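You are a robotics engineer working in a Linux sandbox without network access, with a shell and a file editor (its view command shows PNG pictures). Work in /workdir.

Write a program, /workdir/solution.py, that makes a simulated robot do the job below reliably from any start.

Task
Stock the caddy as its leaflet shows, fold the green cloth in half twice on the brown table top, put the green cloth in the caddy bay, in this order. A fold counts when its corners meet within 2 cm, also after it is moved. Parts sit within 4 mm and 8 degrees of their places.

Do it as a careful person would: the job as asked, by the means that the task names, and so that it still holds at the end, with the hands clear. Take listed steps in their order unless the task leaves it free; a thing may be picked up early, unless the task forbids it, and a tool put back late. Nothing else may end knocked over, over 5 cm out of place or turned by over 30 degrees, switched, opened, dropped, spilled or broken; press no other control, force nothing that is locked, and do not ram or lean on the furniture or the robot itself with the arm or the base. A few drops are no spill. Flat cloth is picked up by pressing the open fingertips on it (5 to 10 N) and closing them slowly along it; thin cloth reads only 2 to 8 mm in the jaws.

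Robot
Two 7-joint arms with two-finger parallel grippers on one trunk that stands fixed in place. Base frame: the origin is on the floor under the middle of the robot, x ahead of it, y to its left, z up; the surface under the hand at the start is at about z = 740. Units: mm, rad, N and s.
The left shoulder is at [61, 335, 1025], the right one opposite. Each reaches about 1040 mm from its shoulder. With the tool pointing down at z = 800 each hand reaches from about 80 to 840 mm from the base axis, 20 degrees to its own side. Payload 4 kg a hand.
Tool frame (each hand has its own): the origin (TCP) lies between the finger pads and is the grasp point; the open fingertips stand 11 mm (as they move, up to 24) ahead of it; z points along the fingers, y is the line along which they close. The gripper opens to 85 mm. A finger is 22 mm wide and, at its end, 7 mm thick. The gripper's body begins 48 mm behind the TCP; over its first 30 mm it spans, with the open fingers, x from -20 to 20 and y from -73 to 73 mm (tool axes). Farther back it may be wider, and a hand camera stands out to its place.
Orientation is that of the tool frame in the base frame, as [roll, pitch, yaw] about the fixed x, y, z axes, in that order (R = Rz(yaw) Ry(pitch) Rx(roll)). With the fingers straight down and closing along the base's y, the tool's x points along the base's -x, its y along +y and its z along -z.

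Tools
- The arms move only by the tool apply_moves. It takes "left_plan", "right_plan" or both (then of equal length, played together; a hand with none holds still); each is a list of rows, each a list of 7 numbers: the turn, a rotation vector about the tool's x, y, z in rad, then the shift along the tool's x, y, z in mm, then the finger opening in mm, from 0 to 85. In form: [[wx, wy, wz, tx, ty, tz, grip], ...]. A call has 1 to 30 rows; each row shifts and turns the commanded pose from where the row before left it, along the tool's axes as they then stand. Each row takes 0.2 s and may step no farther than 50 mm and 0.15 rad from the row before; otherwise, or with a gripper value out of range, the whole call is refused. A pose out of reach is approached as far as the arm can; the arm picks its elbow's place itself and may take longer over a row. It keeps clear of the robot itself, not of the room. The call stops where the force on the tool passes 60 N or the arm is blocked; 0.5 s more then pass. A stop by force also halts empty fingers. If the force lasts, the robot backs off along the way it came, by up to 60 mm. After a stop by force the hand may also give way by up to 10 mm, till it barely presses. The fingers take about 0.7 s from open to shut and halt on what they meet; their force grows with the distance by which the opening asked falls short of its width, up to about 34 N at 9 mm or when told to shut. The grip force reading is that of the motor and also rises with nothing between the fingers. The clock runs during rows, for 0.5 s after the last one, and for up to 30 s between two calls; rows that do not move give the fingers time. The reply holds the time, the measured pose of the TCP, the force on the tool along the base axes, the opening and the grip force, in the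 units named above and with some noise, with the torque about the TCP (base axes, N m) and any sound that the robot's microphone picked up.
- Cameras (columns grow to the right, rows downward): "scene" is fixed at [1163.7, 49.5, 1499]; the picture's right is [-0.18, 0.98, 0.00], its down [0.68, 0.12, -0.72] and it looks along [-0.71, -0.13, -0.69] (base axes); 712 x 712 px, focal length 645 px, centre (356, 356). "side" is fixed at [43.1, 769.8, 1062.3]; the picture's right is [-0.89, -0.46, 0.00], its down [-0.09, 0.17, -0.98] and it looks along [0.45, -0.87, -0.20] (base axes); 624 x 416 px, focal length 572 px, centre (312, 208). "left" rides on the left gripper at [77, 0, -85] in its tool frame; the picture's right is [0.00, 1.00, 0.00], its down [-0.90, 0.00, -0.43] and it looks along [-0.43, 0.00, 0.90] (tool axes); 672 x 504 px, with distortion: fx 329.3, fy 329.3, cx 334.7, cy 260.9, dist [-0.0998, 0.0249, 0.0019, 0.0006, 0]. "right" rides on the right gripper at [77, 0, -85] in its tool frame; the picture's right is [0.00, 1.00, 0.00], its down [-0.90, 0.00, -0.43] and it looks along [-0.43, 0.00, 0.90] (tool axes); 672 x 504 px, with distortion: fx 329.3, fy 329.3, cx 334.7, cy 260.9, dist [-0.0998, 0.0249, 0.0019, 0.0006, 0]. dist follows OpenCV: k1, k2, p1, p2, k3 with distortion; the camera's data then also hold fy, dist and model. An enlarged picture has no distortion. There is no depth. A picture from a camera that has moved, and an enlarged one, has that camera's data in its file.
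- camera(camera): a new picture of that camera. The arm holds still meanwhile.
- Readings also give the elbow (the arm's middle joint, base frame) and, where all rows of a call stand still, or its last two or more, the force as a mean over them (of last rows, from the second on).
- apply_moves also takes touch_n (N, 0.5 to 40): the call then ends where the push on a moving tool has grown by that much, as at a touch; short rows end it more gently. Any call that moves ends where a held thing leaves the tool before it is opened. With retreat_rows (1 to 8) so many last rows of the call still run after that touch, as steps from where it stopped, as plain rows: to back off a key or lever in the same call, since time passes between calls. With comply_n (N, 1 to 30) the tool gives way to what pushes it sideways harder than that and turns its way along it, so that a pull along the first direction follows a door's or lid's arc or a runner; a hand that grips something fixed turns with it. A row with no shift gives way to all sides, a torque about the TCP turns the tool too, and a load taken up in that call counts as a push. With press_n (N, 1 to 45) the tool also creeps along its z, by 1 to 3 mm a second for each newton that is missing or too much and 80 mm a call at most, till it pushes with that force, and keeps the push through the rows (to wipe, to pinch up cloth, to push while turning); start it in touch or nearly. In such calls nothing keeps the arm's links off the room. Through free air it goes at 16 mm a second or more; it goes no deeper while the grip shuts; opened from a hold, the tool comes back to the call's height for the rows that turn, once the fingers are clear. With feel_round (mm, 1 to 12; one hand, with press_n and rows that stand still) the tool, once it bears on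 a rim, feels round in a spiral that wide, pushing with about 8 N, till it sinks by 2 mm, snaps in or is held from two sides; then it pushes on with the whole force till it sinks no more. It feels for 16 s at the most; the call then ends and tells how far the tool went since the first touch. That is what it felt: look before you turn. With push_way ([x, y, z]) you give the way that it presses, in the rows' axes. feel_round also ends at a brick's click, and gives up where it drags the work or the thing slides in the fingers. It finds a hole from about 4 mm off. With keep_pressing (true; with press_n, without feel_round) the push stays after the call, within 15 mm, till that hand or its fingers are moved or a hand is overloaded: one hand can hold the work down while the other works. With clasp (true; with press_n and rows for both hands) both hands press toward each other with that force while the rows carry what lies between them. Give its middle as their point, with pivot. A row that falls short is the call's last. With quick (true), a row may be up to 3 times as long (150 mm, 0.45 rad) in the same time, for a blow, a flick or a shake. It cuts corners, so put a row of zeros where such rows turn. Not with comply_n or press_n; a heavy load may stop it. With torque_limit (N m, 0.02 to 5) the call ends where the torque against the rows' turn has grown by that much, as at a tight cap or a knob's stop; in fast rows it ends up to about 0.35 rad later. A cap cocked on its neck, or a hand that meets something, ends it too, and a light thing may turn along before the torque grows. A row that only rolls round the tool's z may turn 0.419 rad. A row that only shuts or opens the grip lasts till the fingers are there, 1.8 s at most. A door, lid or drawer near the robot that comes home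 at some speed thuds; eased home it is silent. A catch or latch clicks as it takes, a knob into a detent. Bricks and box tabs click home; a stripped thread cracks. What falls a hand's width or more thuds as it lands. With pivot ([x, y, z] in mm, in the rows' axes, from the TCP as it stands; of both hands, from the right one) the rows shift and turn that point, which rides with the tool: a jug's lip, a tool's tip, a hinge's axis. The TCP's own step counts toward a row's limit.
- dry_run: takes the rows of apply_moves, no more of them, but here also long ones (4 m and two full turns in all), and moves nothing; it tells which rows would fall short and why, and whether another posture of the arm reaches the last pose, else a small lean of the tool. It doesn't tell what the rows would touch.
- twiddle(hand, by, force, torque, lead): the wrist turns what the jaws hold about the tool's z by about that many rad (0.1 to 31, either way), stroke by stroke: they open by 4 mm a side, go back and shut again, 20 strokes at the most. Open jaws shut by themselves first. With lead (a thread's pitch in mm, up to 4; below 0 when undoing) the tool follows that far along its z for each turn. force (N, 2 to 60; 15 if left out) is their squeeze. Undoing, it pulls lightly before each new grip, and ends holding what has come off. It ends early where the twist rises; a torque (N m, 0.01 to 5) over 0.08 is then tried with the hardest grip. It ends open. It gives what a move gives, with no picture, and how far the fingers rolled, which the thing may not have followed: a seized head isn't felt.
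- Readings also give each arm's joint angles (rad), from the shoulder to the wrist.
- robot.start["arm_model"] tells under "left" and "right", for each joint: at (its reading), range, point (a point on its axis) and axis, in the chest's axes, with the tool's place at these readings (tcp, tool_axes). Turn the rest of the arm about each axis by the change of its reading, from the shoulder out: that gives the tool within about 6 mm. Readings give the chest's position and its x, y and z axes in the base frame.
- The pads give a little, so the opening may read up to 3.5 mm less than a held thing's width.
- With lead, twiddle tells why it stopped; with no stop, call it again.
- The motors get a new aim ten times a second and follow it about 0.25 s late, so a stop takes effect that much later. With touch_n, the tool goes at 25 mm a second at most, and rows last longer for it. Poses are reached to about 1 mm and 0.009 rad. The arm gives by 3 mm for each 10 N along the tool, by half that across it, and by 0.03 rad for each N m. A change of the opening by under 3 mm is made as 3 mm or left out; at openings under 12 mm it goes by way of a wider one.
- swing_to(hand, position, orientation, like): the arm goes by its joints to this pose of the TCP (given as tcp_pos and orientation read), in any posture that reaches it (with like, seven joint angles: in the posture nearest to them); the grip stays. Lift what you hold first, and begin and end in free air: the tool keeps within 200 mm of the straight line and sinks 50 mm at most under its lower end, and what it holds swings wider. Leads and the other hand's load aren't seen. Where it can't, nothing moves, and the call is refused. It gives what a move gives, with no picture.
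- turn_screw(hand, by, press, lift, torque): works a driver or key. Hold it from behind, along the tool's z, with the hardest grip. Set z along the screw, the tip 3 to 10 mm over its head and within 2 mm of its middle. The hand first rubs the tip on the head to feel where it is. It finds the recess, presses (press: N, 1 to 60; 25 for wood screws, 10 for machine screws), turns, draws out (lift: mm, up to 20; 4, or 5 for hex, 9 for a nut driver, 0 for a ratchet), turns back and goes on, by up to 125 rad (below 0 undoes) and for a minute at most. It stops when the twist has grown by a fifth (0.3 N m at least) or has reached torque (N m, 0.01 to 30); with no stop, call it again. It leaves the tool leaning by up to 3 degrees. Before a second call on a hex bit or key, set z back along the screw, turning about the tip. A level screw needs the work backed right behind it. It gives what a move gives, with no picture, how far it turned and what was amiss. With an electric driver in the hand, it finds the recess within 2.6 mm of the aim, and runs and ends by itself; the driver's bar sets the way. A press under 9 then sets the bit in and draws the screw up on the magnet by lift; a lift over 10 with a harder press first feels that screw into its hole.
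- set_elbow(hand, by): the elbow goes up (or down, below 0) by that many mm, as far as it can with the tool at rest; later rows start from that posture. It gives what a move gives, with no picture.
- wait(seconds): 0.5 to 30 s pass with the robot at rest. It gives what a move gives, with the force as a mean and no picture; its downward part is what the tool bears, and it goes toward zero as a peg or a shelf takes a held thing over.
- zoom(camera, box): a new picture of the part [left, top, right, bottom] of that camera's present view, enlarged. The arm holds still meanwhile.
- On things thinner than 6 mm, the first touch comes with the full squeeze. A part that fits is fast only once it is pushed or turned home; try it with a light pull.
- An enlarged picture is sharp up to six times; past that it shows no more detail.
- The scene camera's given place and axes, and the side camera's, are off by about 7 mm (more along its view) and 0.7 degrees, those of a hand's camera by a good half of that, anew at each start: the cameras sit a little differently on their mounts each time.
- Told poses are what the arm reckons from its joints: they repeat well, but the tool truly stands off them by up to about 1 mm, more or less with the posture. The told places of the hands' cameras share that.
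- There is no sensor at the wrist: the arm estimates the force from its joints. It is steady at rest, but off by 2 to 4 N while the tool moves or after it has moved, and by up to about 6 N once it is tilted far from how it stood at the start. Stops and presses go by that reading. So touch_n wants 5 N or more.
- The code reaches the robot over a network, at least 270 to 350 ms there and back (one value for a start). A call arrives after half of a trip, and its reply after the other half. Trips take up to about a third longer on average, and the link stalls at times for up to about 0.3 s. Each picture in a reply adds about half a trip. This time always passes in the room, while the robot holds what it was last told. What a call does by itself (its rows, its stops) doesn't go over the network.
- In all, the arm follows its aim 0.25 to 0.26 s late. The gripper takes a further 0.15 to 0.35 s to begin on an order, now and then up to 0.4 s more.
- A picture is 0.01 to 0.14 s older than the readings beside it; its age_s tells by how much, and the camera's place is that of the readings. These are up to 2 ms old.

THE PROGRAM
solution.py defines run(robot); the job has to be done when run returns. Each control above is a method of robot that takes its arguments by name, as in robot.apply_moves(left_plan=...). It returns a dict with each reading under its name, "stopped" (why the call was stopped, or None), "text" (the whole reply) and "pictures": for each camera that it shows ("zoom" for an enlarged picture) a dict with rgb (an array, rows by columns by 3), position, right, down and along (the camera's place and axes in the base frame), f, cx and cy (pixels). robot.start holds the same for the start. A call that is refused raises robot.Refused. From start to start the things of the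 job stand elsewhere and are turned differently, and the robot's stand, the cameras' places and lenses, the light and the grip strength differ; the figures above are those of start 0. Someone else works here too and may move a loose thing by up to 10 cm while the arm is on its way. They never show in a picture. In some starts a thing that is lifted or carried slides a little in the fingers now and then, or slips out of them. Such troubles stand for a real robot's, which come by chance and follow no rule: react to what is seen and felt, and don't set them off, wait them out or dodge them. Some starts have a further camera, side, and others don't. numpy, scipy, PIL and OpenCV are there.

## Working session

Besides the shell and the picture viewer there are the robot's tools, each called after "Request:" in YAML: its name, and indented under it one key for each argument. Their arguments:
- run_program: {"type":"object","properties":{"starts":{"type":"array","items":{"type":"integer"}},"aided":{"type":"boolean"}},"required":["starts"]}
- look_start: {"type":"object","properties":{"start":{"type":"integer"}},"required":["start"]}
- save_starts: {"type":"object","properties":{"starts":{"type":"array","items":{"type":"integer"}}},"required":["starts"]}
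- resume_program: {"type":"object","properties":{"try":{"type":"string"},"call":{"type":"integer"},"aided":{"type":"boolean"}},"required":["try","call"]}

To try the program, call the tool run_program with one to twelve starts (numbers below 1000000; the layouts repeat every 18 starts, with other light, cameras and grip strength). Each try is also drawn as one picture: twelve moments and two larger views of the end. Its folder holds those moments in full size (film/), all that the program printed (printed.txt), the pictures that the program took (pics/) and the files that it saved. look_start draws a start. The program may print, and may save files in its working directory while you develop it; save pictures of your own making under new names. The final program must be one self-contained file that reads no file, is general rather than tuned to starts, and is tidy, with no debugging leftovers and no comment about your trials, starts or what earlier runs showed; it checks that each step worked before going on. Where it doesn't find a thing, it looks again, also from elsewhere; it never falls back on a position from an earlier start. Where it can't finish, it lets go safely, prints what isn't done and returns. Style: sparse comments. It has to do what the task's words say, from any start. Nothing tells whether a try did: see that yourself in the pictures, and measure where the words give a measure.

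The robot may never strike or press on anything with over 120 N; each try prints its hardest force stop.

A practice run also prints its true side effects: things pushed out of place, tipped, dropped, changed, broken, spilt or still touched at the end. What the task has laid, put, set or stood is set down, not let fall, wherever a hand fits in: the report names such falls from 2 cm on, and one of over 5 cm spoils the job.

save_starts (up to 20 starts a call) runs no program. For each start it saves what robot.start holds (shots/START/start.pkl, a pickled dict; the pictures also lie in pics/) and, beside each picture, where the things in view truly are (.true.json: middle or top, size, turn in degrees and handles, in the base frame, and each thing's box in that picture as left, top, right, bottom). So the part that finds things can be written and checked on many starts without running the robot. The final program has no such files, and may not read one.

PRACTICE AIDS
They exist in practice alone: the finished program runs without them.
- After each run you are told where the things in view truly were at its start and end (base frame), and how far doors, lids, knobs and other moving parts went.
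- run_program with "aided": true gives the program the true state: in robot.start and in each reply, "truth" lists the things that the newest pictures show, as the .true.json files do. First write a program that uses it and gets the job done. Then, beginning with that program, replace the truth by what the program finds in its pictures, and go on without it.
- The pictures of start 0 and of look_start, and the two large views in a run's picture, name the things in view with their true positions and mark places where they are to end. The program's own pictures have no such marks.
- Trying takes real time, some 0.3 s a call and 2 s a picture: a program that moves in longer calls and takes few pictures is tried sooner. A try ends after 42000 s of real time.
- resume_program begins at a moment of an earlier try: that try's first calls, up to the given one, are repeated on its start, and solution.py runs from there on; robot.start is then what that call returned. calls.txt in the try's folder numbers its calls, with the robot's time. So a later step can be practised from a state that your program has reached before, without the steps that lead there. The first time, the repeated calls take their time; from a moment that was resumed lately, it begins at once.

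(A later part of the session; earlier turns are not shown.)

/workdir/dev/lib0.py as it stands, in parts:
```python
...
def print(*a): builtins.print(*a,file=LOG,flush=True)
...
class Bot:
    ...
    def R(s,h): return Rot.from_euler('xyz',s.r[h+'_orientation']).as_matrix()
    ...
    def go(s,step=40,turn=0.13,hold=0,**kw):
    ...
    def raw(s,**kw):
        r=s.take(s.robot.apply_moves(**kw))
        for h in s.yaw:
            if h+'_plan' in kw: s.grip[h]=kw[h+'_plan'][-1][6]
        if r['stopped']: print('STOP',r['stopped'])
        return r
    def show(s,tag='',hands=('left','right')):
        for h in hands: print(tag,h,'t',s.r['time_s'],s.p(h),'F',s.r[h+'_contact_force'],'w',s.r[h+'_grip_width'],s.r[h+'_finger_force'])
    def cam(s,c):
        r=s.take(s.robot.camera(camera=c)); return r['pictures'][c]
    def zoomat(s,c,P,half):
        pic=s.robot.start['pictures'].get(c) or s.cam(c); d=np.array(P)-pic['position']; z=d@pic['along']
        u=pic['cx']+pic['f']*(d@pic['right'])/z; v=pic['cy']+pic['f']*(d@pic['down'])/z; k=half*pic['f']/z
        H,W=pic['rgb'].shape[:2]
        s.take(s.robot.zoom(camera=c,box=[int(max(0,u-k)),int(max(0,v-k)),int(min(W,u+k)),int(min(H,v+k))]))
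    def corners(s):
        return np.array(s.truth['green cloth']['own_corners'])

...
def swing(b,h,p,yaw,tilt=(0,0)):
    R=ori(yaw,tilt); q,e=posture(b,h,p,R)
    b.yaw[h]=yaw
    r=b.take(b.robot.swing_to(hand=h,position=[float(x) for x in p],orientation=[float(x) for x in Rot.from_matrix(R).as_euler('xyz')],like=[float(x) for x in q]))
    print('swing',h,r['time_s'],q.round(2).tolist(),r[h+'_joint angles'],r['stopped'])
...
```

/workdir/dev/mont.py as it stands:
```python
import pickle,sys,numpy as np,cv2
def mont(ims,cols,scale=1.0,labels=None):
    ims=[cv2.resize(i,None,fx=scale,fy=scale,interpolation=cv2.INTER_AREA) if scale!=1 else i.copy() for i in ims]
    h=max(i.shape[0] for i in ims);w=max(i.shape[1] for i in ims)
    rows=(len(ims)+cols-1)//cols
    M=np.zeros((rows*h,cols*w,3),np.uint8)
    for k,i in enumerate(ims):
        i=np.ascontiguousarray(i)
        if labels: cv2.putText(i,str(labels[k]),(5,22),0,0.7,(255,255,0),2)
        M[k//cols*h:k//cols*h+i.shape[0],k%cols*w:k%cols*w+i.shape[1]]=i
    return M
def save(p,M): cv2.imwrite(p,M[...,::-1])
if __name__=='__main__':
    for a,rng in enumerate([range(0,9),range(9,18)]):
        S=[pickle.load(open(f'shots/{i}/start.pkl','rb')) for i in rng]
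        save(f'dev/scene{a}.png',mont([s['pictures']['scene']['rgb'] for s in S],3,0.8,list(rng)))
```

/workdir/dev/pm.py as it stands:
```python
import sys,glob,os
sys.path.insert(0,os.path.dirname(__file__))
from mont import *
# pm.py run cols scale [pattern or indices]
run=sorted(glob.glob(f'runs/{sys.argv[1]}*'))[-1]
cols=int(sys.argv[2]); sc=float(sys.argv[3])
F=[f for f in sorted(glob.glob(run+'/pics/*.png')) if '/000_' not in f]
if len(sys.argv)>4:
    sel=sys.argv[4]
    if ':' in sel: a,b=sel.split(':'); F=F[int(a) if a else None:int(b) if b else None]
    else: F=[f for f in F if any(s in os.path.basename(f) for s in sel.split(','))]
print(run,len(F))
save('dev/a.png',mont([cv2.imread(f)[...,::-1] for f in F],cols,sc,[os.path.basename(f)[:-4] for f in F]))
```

```bash
cd /workdir; for r in runs/006*; do echo $r; grep -v "^left_\|^right_\|^chest\|^wall" $r/log.txt | cut -c1-260 | sed 's/\.0,/,/g'; done
```

```text
runs/006_start10
start [[371, -24, 741.0], [676, -41, 741.0], [705, 323, 741.0], [400, 340, 741.0]] 01,32,03,12,02,13: [305.5 305.5 365.2 365.2 481.6 470.5] 743.0 1.0 wall 0
swing left 12.4 [0.07, 0.47, 0, 1.4, -0, 1.28, -1.56] [0.084, 0.468, 0.026, 1.396, -0.01, 1.279, -1.552] None
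swing right 26.5 [0.49, 0.56, 0, 1.24, 0, 1.34, -2.14] [0.492, 0.565, -0.003, 1.232, 0.002, 1.347, -2.145] None
above left t 30.0 [550.  296.4 765.5] F [-0.2, 0.9, -0.7] w 50.4 0.1
above right t 30.0 [526.9   2.8 767. ] F [0.1, 0, 1.0] w 50.4 0.0
    q left [0.075, 0.785, 0.014, 1.691, -0.012, 0.667, -1.55] [357, 313, 1321.9]
    q right [0.627, 0.918, 0.017, 1.358, -0.017, 0.867, -2.253] [334, -138, 1280.0]
press left t 31.6 [550.7 296.4 761.8] F [-0.2, 0.6, 7.2] w 50.8 1.1
press right t 31.6 [527.6   2.8 762. ] F [-0.3, -0.7, 5.3] w 50.4 0.9
pinch left t 39.5 [551.5 296.  765.2] F [-0.2, 1.3, 7.0] w 2.4 7.4
pinch right t 39.5 [527.9   3.9 765.2] F [-1.4, -0.3, 7.6] w 2.8 5.7
  off left [-1.   0.5 -3.4] 
  off right [ 0.1 -2.  -4.1] 
lift left t 41.7 [548.7 297.1 926.6] F [0.2, -0.5, 0.4] w 2.4 7.3
lift right t 41.7 [526.4   0.4 925.9] F [2.9, -0.7, 0.8] w 2.8 5.2
lifted [[517, -39, 765.0], [532, -26, 764.0], [552, 335, 770.0], [552, 325, 766.0]] 01,32,03,12,02,13: [ 19.9  10.8 365.7 361.6 375.7 351.6] 918.0 0.1 wall 241
laid left t 47.1 [470.1 302.9 768. ] F [0.8, 0.5, -1.5] w 2.4 7.3
laid right t 47.1 [446.5   9.3 767.4] F [0.3, 0.6, 0.0] w 2.8 6.0
    q left [0, 0.674, -0.063, 2.463, -0.03, -0.492, -1.503] [322, 335, 1354.0]
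    q right [1.363, 0.843, 0.585, 1.957, 0.051, 0.18, -2.7] [131.1, -22.1, 1302.0]
laid [[588, -44, 741.0], [589, -34, 743.0], [617, 330, 743.0], [618, 321, 742.0]] 01,32,03,12,02,13: [ 10.2   9.1 366.2 365.1 375.1 356.2] 766.0 0.52 wall 329
up left t 52.0 [444.1 304.9 948. ] F [0.6, 1.9, -1.2] w 25.2 0.0
up right t 52.0 [420.9  11.9 947.3] F [-1.1, -0.8, 0.1] w 24.8 0.0
fold1 [[588, -44, 741.0], [589, -34, 743.0], [618, 330, 743.0], [618, 321, 742.0]] 01,32,03,12,02,13: [ 10.2   9.1 366.2 365.2 375.2 356.2] 757.0 0.53 wall 380
    q left [-0.199, 0.305, 0.23, 1.651, -0.073, 1.192, -1.049] [183.9, 361.1, 1425.9]
    q right [0.792, 1.019, -0.007, 0.667, 0.007, 1.459, -0.873] [315, -77.9, 1245.0]
press right t 60.4 [528.  149.8 757.6] F [-1.4, 0.6, 6.7] w 70.8 1.6
pinch right t 68.0 [529.4 150.5 765.8] F [0.7, 1.1, 6.4] w 3.6 6.8
  off right [-1.7  0.1 -5. ] 
lift left t 70.9 [451.  480.1 999.9] F [-0.4, 0.5, -0.9] w 25.2 0.0
lift right t 70.9 [525.8 149.4 955. ] F [0.8, -0.6, -0.6] w 3.6 6.8
lifted [[582, 113, 764.0], [586, 109, 787.0], [596, 168, 769.0], [596, 151, 771.0]] 01,32,03,12,02,13: [23.7 17.1 41.1 62.5 57.  46. ] 959.0 0.09 wall 692
  off right [  8.5 125.5 184.6] time_s: 73.8
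right hand out of reach, approached as far as the arm can: row 3 (row 3: joint 4 at its end (1 is at the shoulder); short by 15.0 mm and 0.0 rad)
right joints allow a turn about the tool's z of: [2.094, -3.84]
laid left t 73.8 [ 451.   480.2 1000. ] F [-0.4, 0.5, -0.7] w 25.2 0.1
laid right t 73.8 [528.8 185.1 954.6] F [0.3, -0.9, -0.8] w 3.6 6.7
    q left [-0.197, 0.304, 0.23, 1.653, -0.072, 1.19, -1.051] [184, 360.1, 1426.0]
    q right [0.833, 1.225, 0.045, 0.031, -0.044, 1.881, -0.911] [331, -41.2, 1167.3]
laid [[586, 152, 764.0], [590, 147, 787.0], [600, 208, 769.0], [600, 191, 771.0]] 01,32,03,12,02,13: [23.9 17.1 42.  64.4 57.9 47.9] 958.0 0.09 wall 741
up left t 77.7 [450.9 480.1 999.9] F [-0.3, 0.4, -0.6] w 25.2 0.1
up right t 77.7 [527.9 148.6 949.9] F [1.3, -0.6, 0.2] w 30.4 0.1
fold2 [[587, 159, 741.0], [586, 140, 741.0], [606, 217, 741.0], [593, 178, 741.0]] 01,32,03,12,02,13: [19.  41.1 19.9 79.6 61.  38.6] 847.0 0.17 wall 790
runs/006_start12
start [[426, -71, 741.0], [722, 0, 741.0], [646, 356, 741.0], [349, 286, 741.0]] 01,32,03,12,02,13: [304.4 305.1 365.2 364.  480.3 470. ] 743.0 1.0 wall 0
swing left 13.4 [0.09, 0.37, 0, 1.55, 0, 1.22, -1.88] [0.112, 0.367, 0.024, 1.553, -0.009, 1.22, -1.873] None
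swing right 27.1 [0.45, 0.65, 0, 1.08, -0, 1.41, -1.81] [0.463, 0.653, 0.019, 1.077, -0.012, 1.417, -1.805] None
above left t 30.4 [505.  286.8 766.6] F [-0.7, -0.2, 0.8] w 40.0 0.1
above right t 30.4 [567.5  -0.5 767.3] F [0, 1.5, -0.8] w 40.4 0.0
    q left [0.105, 0.721, 0.016, 1.852, -0.016, 0.569, -1.864] [337, 306.1, 1341.1]
    q right [0.59, 0.979, 0.035, 1.211, -0.038, 0.953, -1.908] [353, -140.2, 1259.0]
press left t 32.0 [504.3 286.7 763.3] F [-0.9, 1.4, 7.4] w 40.4 1.4
press right t 32.0 [568.2  -0.1 763.8] F [-1.8, -0.1, 7.7] w 40.8 1.0
pinch left t 36.6 [506.4 286.2 764.8] F [-0.8, 0.4, 7.4] w 2.0 42.9
pinch right t 36.6 [568.    0.6 765.7] F [-2.3, 2.4, 7.2] w 2.0 41.5
  off left [-0.9  0.6 -3.3] 
  off right [-0.7 -1.5 -5.5] 
lift left t 38.8 [503.9 287.4 926.7] F [0.2, -2.5, -1.1] w 2.0 42.9
lift right t 38.8 [566.   -2.8 924.5] F [-1.2, 3.5, -0.8] w 2.0 41.6
lifted [[570, -41, 764.0], [577, -23, 762.0], [504, 320, 766.0], [500, 316, 766.0]] 01,32,03,12,02,13: [ 19.4   5.7 363.8 350.7 367.  347.7] 917.0 0.1 wall 177
laid left t 44.1 [426.4 270.2 768.1] F [0.4, -1.4, 0.4] w 2.0 43.0
laid right t 44.1 [489.4 -18.2 768. ] F [1.1, 2, -1.7] w 2.0 41.3
    q left [0.445, 0.597, 0.237, 2.382, 0, -0.089, -2.047] [276.9, 232.9, 1371.9]
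    q right [0.841, 0.752, 0.197, 1.857, 0.033, 0.278, -2.101] [256, -118.9, 1330.9]
laid [[635, -30, 741.0], [634, -19, 742.0], [559, 337, 743.0], [561, 328, 742.0]] 01,32,03,12,02,13: [ 11.1   9.3 365.6 363.8 374.8 354.6] 759.0 0.53 wall 264
up left t 48.7 [402.6 265.6 948.6] F [-1.1, -1, -0.4] w 24.8 0.1
up right t 48.7 [463.9 -23.9 947.7] F [-0.2, 1.9, -1.2] w 25.2 0.1
fold1 [[634, -31, 741.0], [634, -20, 742.0], [559, 335, 743.0], [562, 327, 742.0]] 01,32,03,12,02,13: [ 11.    8.6 365.2 362.8 373.6 354.4] 757.0 0.54 wall 318
    q left [-0.086, 0.314, 0.387, 1.653, -0.127, 1.206, -1.279] [191.1, 347, 1423.9]
    q right [0.714, 0.99, -0.234, 0.754, 0.201, 1.417, -0.663] [329, -103.9, 1256.9]
press right t 56.9 [523.5 137.5 761.6] F [-1.4, -1.2, 7.4] w 55.5 1.5
pinch right t 64.7 [523.5 139.  766.6] F [-0.8, 1.8, 7.0] w 3.6 12.6
  off right [ 1.  -1.2 -6.2] 
lift left t 67.7 [ 449.5  480.5 1000.3] F [-0.8, -1.5, -0.5] w 24.8 0.2
lift right t 67.7 [523.9 135.6 953.8] F [-0.4, 0.2, -1.7] w 3.2 11.3
lifted [[589, 117, 750.0], [556, 123, 765.0], [587, 167, 767.0], [588, 161, 769.0]] 01,32,03,12,02,13: [36.7  6.4 47.9 53.9 52.8 49.8] 950.0 0.1 wall 597
  off right [-34.1 156.1 184.1] time_s: 70.7
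right hand out of reach, approached as far as the arm can: row 5 (row 5: joint 4 at its end (1 is at the shoulder); short by 14.0 mm and 0.0 rad)
right joints allow a turn about the tool's z of: [2.269, -3.665]
laid left t 70.7 [ 449.5  480.5 1000.3] F [-0.6, -1.3, -0.3] w 24.8 0.1
laid right t 70.7 [507.7 204.9 954.1] F [-1.3, 0.5, -2.2] w 3.2 11.2
    q left [-0.084, 0.312, 0.387, 1.655, -0.126, 1.204, -1.283] [191.1, 347, 1423.9]
    q right [0.871, 1.232, -0.175, 0.026, 0.175, 1.876, -0.661] [319.9, -29.9, 1166.1]
laid [[574, 189, 750.0], [542, 193, 765.0], [568, 243, 768.0], [570, 237, 770.0]] 01,32,03,12,02,13: [35.6  6.6 52.2 56.4 57.2 52.4] 951.0 0.1 wall 654
up left t 74.4 [ 449.5  480.5 1000.2] F [-0.5, -0.2, 0.6] w 24.8 0.1
up right t 74.4 [522.3 136.3 950.8] F [-1, 1.2, -1.4] w 30.4 0.1
fold2 [[569, 167, 741.0], [545, 154, 741.0], [563, 242, 741.0], [550, 220, 741.0]] 01,32,03,12,02,13: [27.3 25.6 56.3 89.8 75.2 66.2] 859.0 0.16 wall 696
runs/006_start6
start [[371, -101, 741.0], [676, -91, 741.0], [672, 273, 741.0], [368, 263, 741.0]] 01,32,03,12,02,13: [305.2 304.2 364.  364.  480.1 469.2] 743.0 1.0 wall 0
swing left 12.7 [0.21, 0.42, 0, 1.47, 0, 1.25, -1.79] [0.223, 0.419, 0.031, 1.475, -0.016, 1.244, -1.768] None
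swing right 16.6 [0.38, 0.49, 0, 1.36, 0, 1.29, -1.95] [0.403, 0.487, 0.026, 1.363, -0.01, 1.288, -1.939] None
above left t 20.1 [519.6 233.7 766.8] F [0.3, -1.5, -2.9] w 30.1 0.0
above right t 20.1 [521.5 -61.4 766.9] F [-0.1, -0.3, -2.1] w 30.1 0.0
    q left [0.215, 0.75, 0.019, 1.773, -0.028, 0.618, -1.754] [342, 274, 1333.0]
    q right [0.541, 0.85, 0.03, 1.524, -0.031, 0.77, -2.065] [333.9, -172.1, 1301.9]
press left t 21.7 [520.2 233.6 764.9] F [-0.7, -1.9, 7.9] w 30.1 0.7
press right t 21.7 [522.6 -60.9 764.7] F [0.4, -2.2, 8.1] w 30.4 0.3
pinch left t 28.8 [520.6 232.6 765.7] F [-2.4, -3, 7.2] w 1.9 39.3
pinch right t 28.8 [523.  -59.9 765.4] F [1.2, -0.6, 7.0] w 2.5 8.5
  off left [-0.2  1.3 -4. ] 
  off right [-0.6  0.1 -4.3] 
lift left t 31.0 [520.1 234.3 926. ] F [1.7, -3.6, -3.5] w 1.9 39.5
lift right t 31.0 [522.6 -60.9 925.7] F [1.2, 0.5, -1.3] w 1.9 7.1
lifted [[514, -100, 761.0], [561, -64, 763.0], [524, 272, 765.0], [514, 264, 764.0]] 01,32,03,12,02,13: [ 59.2  12.8 364.  338.  372.2 331.4] 917.0 0.11 wall 190
laid left t 36.3 [439.9 232.3 768.4] F [1.2, -2.5, -1.4] w 1.9 39.8
laid right t 36.3 [445.  -62.5 770.1] F [1.2, -0.3, 5.0] w 2.8 10.8
    q left [0.269, 0.648, 0.033, 2.04, -0.058, 0.456, -1.773] [306, 268, 1360.1]
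    q right [0.646, 0.74, 0.056, 1.784, -0.054, 0.613, -2.124] [289.9, -163.1, 1336.0]
laid [[580, -100, 741.0], [588, -85, 742.0], [572, 279, 742.0], [575, 265, 742.0]] 01,32,03,12,02,13: [ 17.   14.3 365.  364.4 379.1 350.2] 762.0 0.53 wall 262
  off right [ 0.2 -0.8 -4.4] 
up left t 42.4 [415.5 231.8 948. ] F [-0.7, -1.9, -2.2] w 24.8 0.1
up right t 42.4 [420.4 -63.5 947.5] F [2, -2.7, -1.0] w 25.7 0.1
fold1 [[578, -102, 741.0], [586, -87, 742.0], [573, 277, 741.0], [576, 263, 742.0]] 01,32,03,12,02,13: [ 17.   14.4 365.  364.2 379.  350.1] 755.0 0.53 wall 338
    q left [-0.166, 0.304, 0.271, 1.655, -0.084, 1.192, -1.126] [185, 357, 1425.9]
    q right [0.634, 0.857, -0.281, 1.044, 0.22, 1.276, -0.867] [319, -147, 1300.9]
press right t 50.7 [502.7  87.7 763.8] F [0.6, -0.6, 5.1] w 40.9 1.1
pinch right t 54.0 [504.1  86.9 765.5] F [1.3, -0.8, 6.1] w 1.9 39.7
  off right [-0.9  0.4 -3. ] 
lift left t 56.9 [ 450.5  480.  1000.7] F [-0.8, -1.9, -1.4] w 24.8 0.0
lift right t 56.9 [501.4  87.4 957. ] F [0.4, -1.2, -0.2] w 1.9 40.0
lifted [[481, -2, 741.0], [567, 72, 771.0], [550, 112, 749.0], [517, 141, 743.0]] 01,32,03,12,02,13: [117.4  44.3 147.5  48.7 133.5  89.7] 947.0 0.15 wall 478
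laid left t 62.8 [ 450.5  480.  1000.7] F [-1, -1.9, -1.3] w 24.8 0.1
laid right t 62.8 [503.4  -2.2 771. ] F [1.6, 0.8, 3.4] w 1.9 39.4
    q left [-0.164, 0.302, 0.271, 1.656, -0.082, 1.19, -1.129] [183.9, 356, 1426.1]
    q right [0.496, 0.888, -0.237, 1.45, 0.239, 0.827, -0.796] [349.1, -180.2, 1291.0]
laid [[461, 51, 741.0], [577, 107, 741.0], [546, 174, 744.0], [505, 169, 744.0]] 01,32,03,12,02,13: [128.8  41.3 126.   73.9 149.5  95.1] 789.0 0.24 wall 578
up left t 67.8 [ 450.4  480.  1000.8] F [-0.9, -2.6, -0.9] w 24.8 0.1
up right t 67.8 [501.7  86.7 950.4] F [0.7, -1.5, 0.7] w 30.1 0.1
fold2 [[461, 51, 741.0], [578, 111, 741.0], [546, 180, 744.0], [505, 169, 743.0]] 01,32,03,12,02,13: [131.5  42.5 126.   76.1 154.5  93.3] 785.0 0.25 wall 636
```

```bash
cd /workdir; ls runs/006_start10/pics | grep png | tr '\n' ' '; python3 dev/pm.py 006_start10 4 0.6 2:14; cp dev/a.png dev/b.png;  python3 dev/pm.py 006_start12 4 0.6 2:14
```

```text
000_left.png 000_right.png 000_scene.png 000_side.png 005_left.png 006_right.png 013_zoom.png 014_left.png 017_zoom.png 020_zoom.png 022_left.png 023_right.png 030_right.png 032_zoom.png 033_zoom.png 036_zoom.png 039_zoom.png 040_right.png runs/006_start10 12
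runs/006_start12 12
```

View /workdir/dev/b.png

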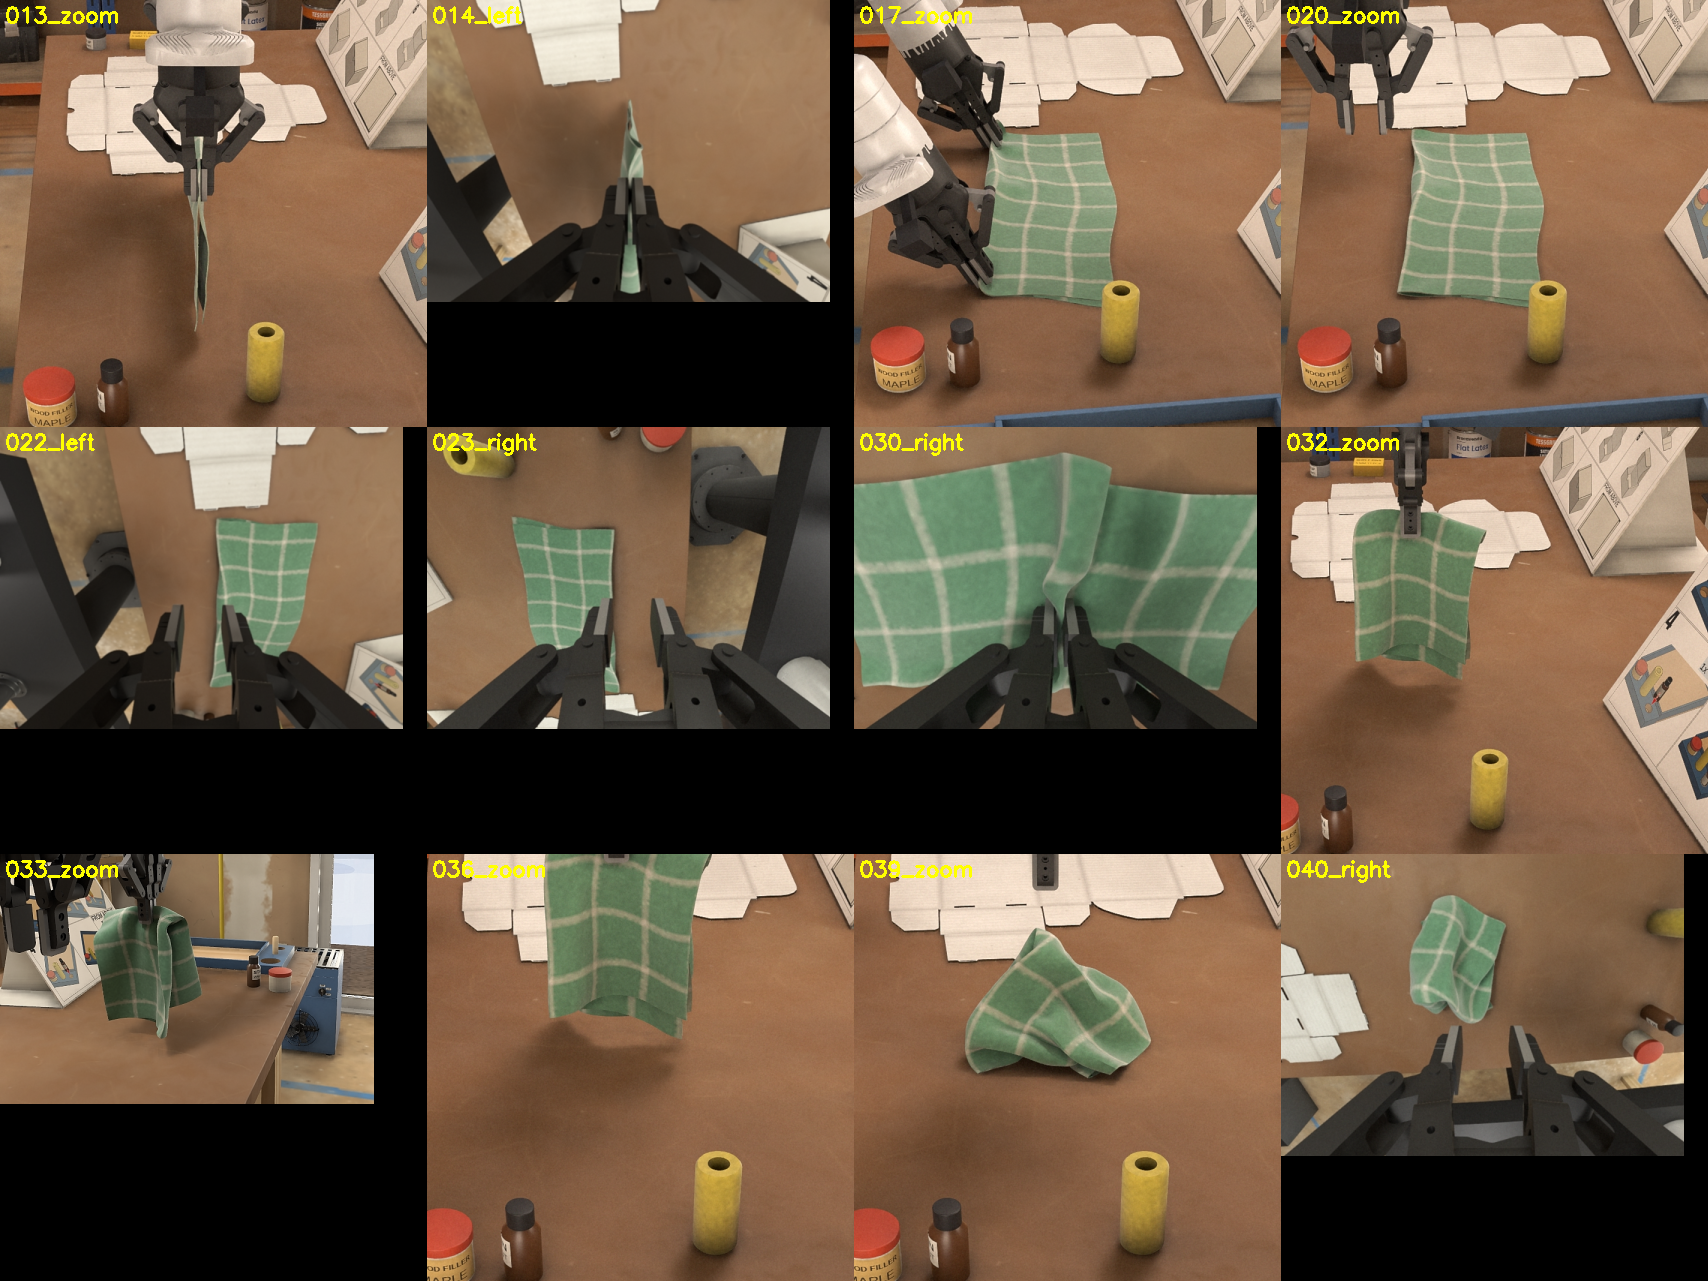

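View /workdir/dev/a.png

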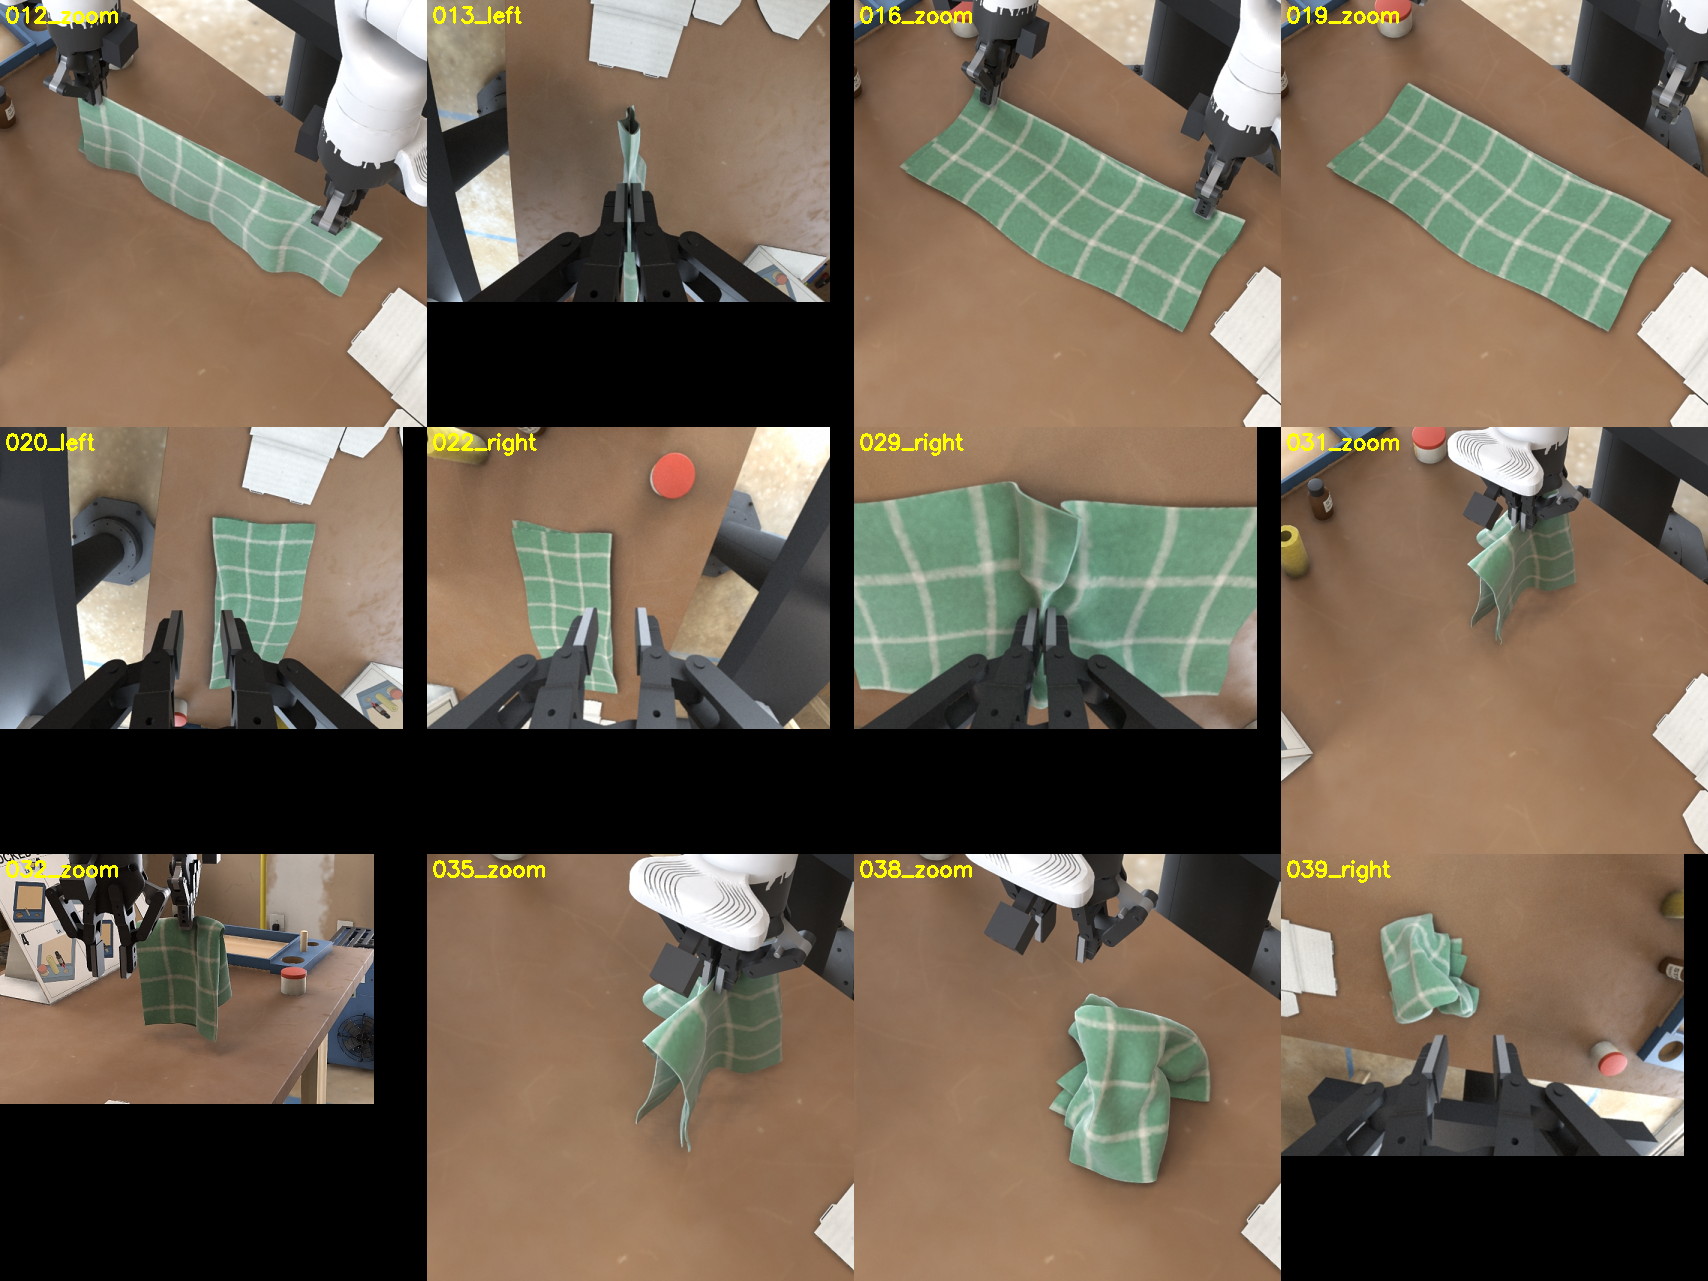

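```bash
cd /workdir; cat >> dev/lib0.py <<'E'

def ahead(g): return float(np.interp(g,[0,15,30,40,50,55,71,85],[24,23.9,23.3,22.1,20.6,19.8,15.8,11]))
def project(pic,P):
    d=np.asarray(P,float)-pic['position']; z=d@pic['along']; x=d@pic['right']/z; y=d@pic['down']/z
    if 'dist' in pic:
        k1,k2,p1,p2,k3=pic['dist']; r=np.minimum(x*x+y*y,4); f=1+r*(k1+r*k2)
        x,y=x*f+2*p1*x*y+p2*(r+2*x*x),y*f+p1*(r+2*y*y)+2*p2*x*y
    return np.stack([pic['cx']+pic['f']*x,pic['cy']+pic['f']*y],-1)
def plan_view(pic,c,half,z):
    g=np.arange(-half,half+1.); X,Y=np.meshgrid(c[0]+g,c[1]+g)
    uv=project(pic,np.stack([X,Y,X*0+z],-1)).astype(np.float32)
    return cv2.remap(pic['rgb'],uv[...,0]-.5,uv[...,1]-.5,cv2.INTER_LINEAR)
def green_pts(pic,c,half=200,z=745):
    im=plan_view(pic,c,half,z).astype(int)
    m=((im[...,1]-im[...,0]>8)&(im[...,1]>=im[...,2]-5)).astype(np.uint8)
    m=cv2.morphologyEx(m,cv2.MORPH_CLOSE,np.ones((15,15))); m=cv2.morphologyEx(m,cv2.MORPH_OPEN,np.ones((5,5)))
    n,l,st,_=cv2.connectedComponentsWithStats(m); k=1+np.argmax(st[1:,4])
    yy,xx=np.nonzero(l==k); return np.c_[xx-half+c[0],yy-half+c[1]]
def roll(b,h,yaw):
    d=yaw-b.yaw[h]; n=int(abs(d)/0.4)+1; b.yaw[h]=yaw
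    b.raw(**{h+'_plan':[[0,0,-d/n,0,0,0,b.grip[h]]]*n})
E
cat > dev/e4.py <<'E'
def gaps(b,tag):
    C=b.corners(); t=b.truth['green cloth']
    print(tag,C.astype(int).tolist(),np.array([np.linalg.norm(C[i]-C[j]) for i,j in [(0,1),(3,2),(0,3),(1,2),(0,2),(1,3)]]).round().astype(int),t['top_z'],t['lies_open'],'t',b.r['time_s'],'wall',round(time.time()-T0))
def pinch(b,hands,g0,F=7,way=None,comp=1):
    b.raw(**{h+'_plan':[[0,0,0,0,0,0,g0]]*3 for h in hands},press_n=F); z=[b.p(h)[2] for h in hands]
    G=list(np.linspace(g0,12,int((g0-12)/6)+2))+[0]
    plans={}
    for h in hands:
        s=0 if way is None else float(b.R(h)[:,1]@way)
        plans[h+'_plan']=[[0,0,0,0,s*(a-c)/2,comp*(ahead(a)-ahead(c))-0.01,float(c)] for a,c in zip(G,G[1:])]+[[0]*7]*3
    b.raw(**plans,press_n=F); print('z0',z,end='') if 0 else None; b.show('pinch %s'%z,hands)
xy=lambda p,z: np.array([p[0],p[1],z])
def lay(end,d,L,z0,tilt,first=1):
    t=tilt*np.array([-d[1],d[0]]); e=xy(end,z0)
    return [dict(p=e-d*(L+20)+[0,0,L+5]),dict(p=e-d*(L-15)+[0,0,L-35]),dict(p=e-d*(0.45*L)+[0,0,0.38*L],tilt=t/2),dict(p=e+[0,0,3],tilt=t)]
VAR={376:(70,7,50,30,1),534:(85,9,50,30,0),453:(70,10,60,60,1),440:(60,7,60,40,1),450:(85,7,40,22,1),498:(70,5,70,70,0)}
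def run(robot):
    global T0; T0=time.time()
    b=Bot(robot)
    g1,F1,g2,inset,asym=VAR[round(b.p('left')[0])]; print('VAR',g1,F1,g2,inset,asym)
    g0=45
    C=b.corners(); bay=b.truth['caddy bay']; cad=b.truth['blue caddy']; edge=b.truth['brown table top']['top'][0]-340
    Mr,Ml=(C[0]+C[1])/2,(C[3]+C[2])/2
    u=(Ml-Mr)/np.linalg.norm(Ml-Mr); a=np.arctan2(u[1],u[0])-np.pi/2; n=np.array([u[1],-u[0],0])
    P={'left':Ml-35*u,'right':Mr+35*u}
    H=list(P)
    roll(b,'left',1.5*np.pi); roll(b,'right',0.5*np.pi if b.r['right_joint angles'][6]<0 else -1.5*np.pi)
    swing(b,'left',xy(P['left'],1000),a+1.5*np.pi); swing(b,'right',xy(P['right']-[0,80,0],1000),a+.5*np.pi)
    b.go(**{h:[dict(p=xy(P[h],800),g=g0),dict(z=766)] for h in P})
    pinch(b,H,g0)
    Z=764
    b.go(**{h:dict(p=xy(P[h],Z+160)) for h in P},step=25)
    M=(Ml+Mr)/2; M2=np.array([edge+140,M[1],0]); X=np.array([1.,0,0]); Y=np.array([0,1.,0]); w=np.linalg.norm(P['left']-P['right'])/2
    b.go(**{h:[dict(d,yaw=b.yaw[h]-a) for d in lay(M2-70*X+s*w*Y,-X,140,Z,0.25)] for h,s in (('left',1),('right',-1))},step=20)
    b.go(**{h:dict(g=25) for h in P})
    b.go(**{h:[dict(d=-12*X+[0,0,35]),dict(d=[0,0,100],tilt=(0,0))] for h in P},step=35)
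    gaps(b,'fold1')
    C=b.corners(); u=C[2]+C[3]-C[0]-C[1]; u/=np.linalg.norm(u); n=np.array([u[1],-u[0],0]); M=C.mean(0)-72*n; a=np.arctan2(u[1],u[0])-np.pi/2
    b.go(left=dict(p=[400,480,1000]),right=dict(p=xy(M,900),g=g1,yaw=a+np.pi))
    b.cam('right')
    b.go(right=dict(p=xy(M,746+ahead(g1))))
    pinch(b,['right'],g1,F1)
    b.cam('right')
    L=182-g1/2
    b.go(right=dict(p=xy(M,Z+L+15)),step=25); gaps(b,'lifted')
    b.zoomat('scene',M+[0,0,100],150)
    end=M-(L-20)*u
    b.go(right=lay(end,-u,L+5,Z+2,0.3),step=20); b.show('laid',['right'])
    b.go(right=dict(g=30))
    b.go(right=[dict(d=-12*u+[0,0,35]),dict(p=xy(end+60*u,900),tilt=(0,0),g=g2)],step=35)
    pic=b.cam('right'); gaps(b,'fold2')
    b.zoomat('scene',M-70*u,150)
    Q=green_pts(pic,end+60*u); su=Q@u[:2]; sn=Q@n[:2]; mid=np.median(sn); e=np.percentile(su[abs(sn-mid)<15],0.5)
    print('crease',e-end@u,'len',np.percentile(su,99.5)-e,'wid',np.ptp(sn))
    G=u*(e+inset-g2/2)+n*mid
    b.go(right=[dict(p=xy(G,800)),dict(p=xy(G,750+ahead(g2)))])
    pinch(b,['right'],g2,7,u*asym)
    b.cam('right'); gaps(b,'regrasp')
    L=182-inset+5
    p=b.p('right'); d=np.array(bay['top'])-cad['centre']; d[2]=0; d/=np.linalg.norm(d)
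    b.go(right=[dict(p=xy(p+0.3*L*u,Z+0.6*L)),dict(p=xy(p+0.7*L*u,Z+L+70))],step=25); gaps(b,'lifted')
    b.zoomat('scene',b.p('right')-[0,0,100],150)
    end=xy(bay['top'],0)+d*(L-100); yaw=np.arctan2(d[1],d[0])%np.pi; yaw=(yaw+np.pi/2)%np.pi-np.pi/2+(1.5*np.pi if d[0]>0 else 0.5*np.pi)
    b.go(right=dict(p=xy(end-d*(L-10),Z+L+70),yaw=yaw),step=30,turn=0.1)
    b.go(right=[dict(p=xy(end-d*(L+5),Z+L+12))]+lay(end,d,L,Z+8,0.0)[1:],step=20); b.show('laid',['right'])
    b.go(right=dict(g=30))
    b.go(right=[dict(d=[0,0,35]),dict(p=xy(bay['top'],950))],step=35)
    b.cam('right'); b.zoomat('scene',bay['top'],170); gaps(b,'bay'); print(bay)
E
cat dev/lib0.py dev/e4.py > solution.py; python3 -m py_compile solution.py
```

```text
(no output)
```

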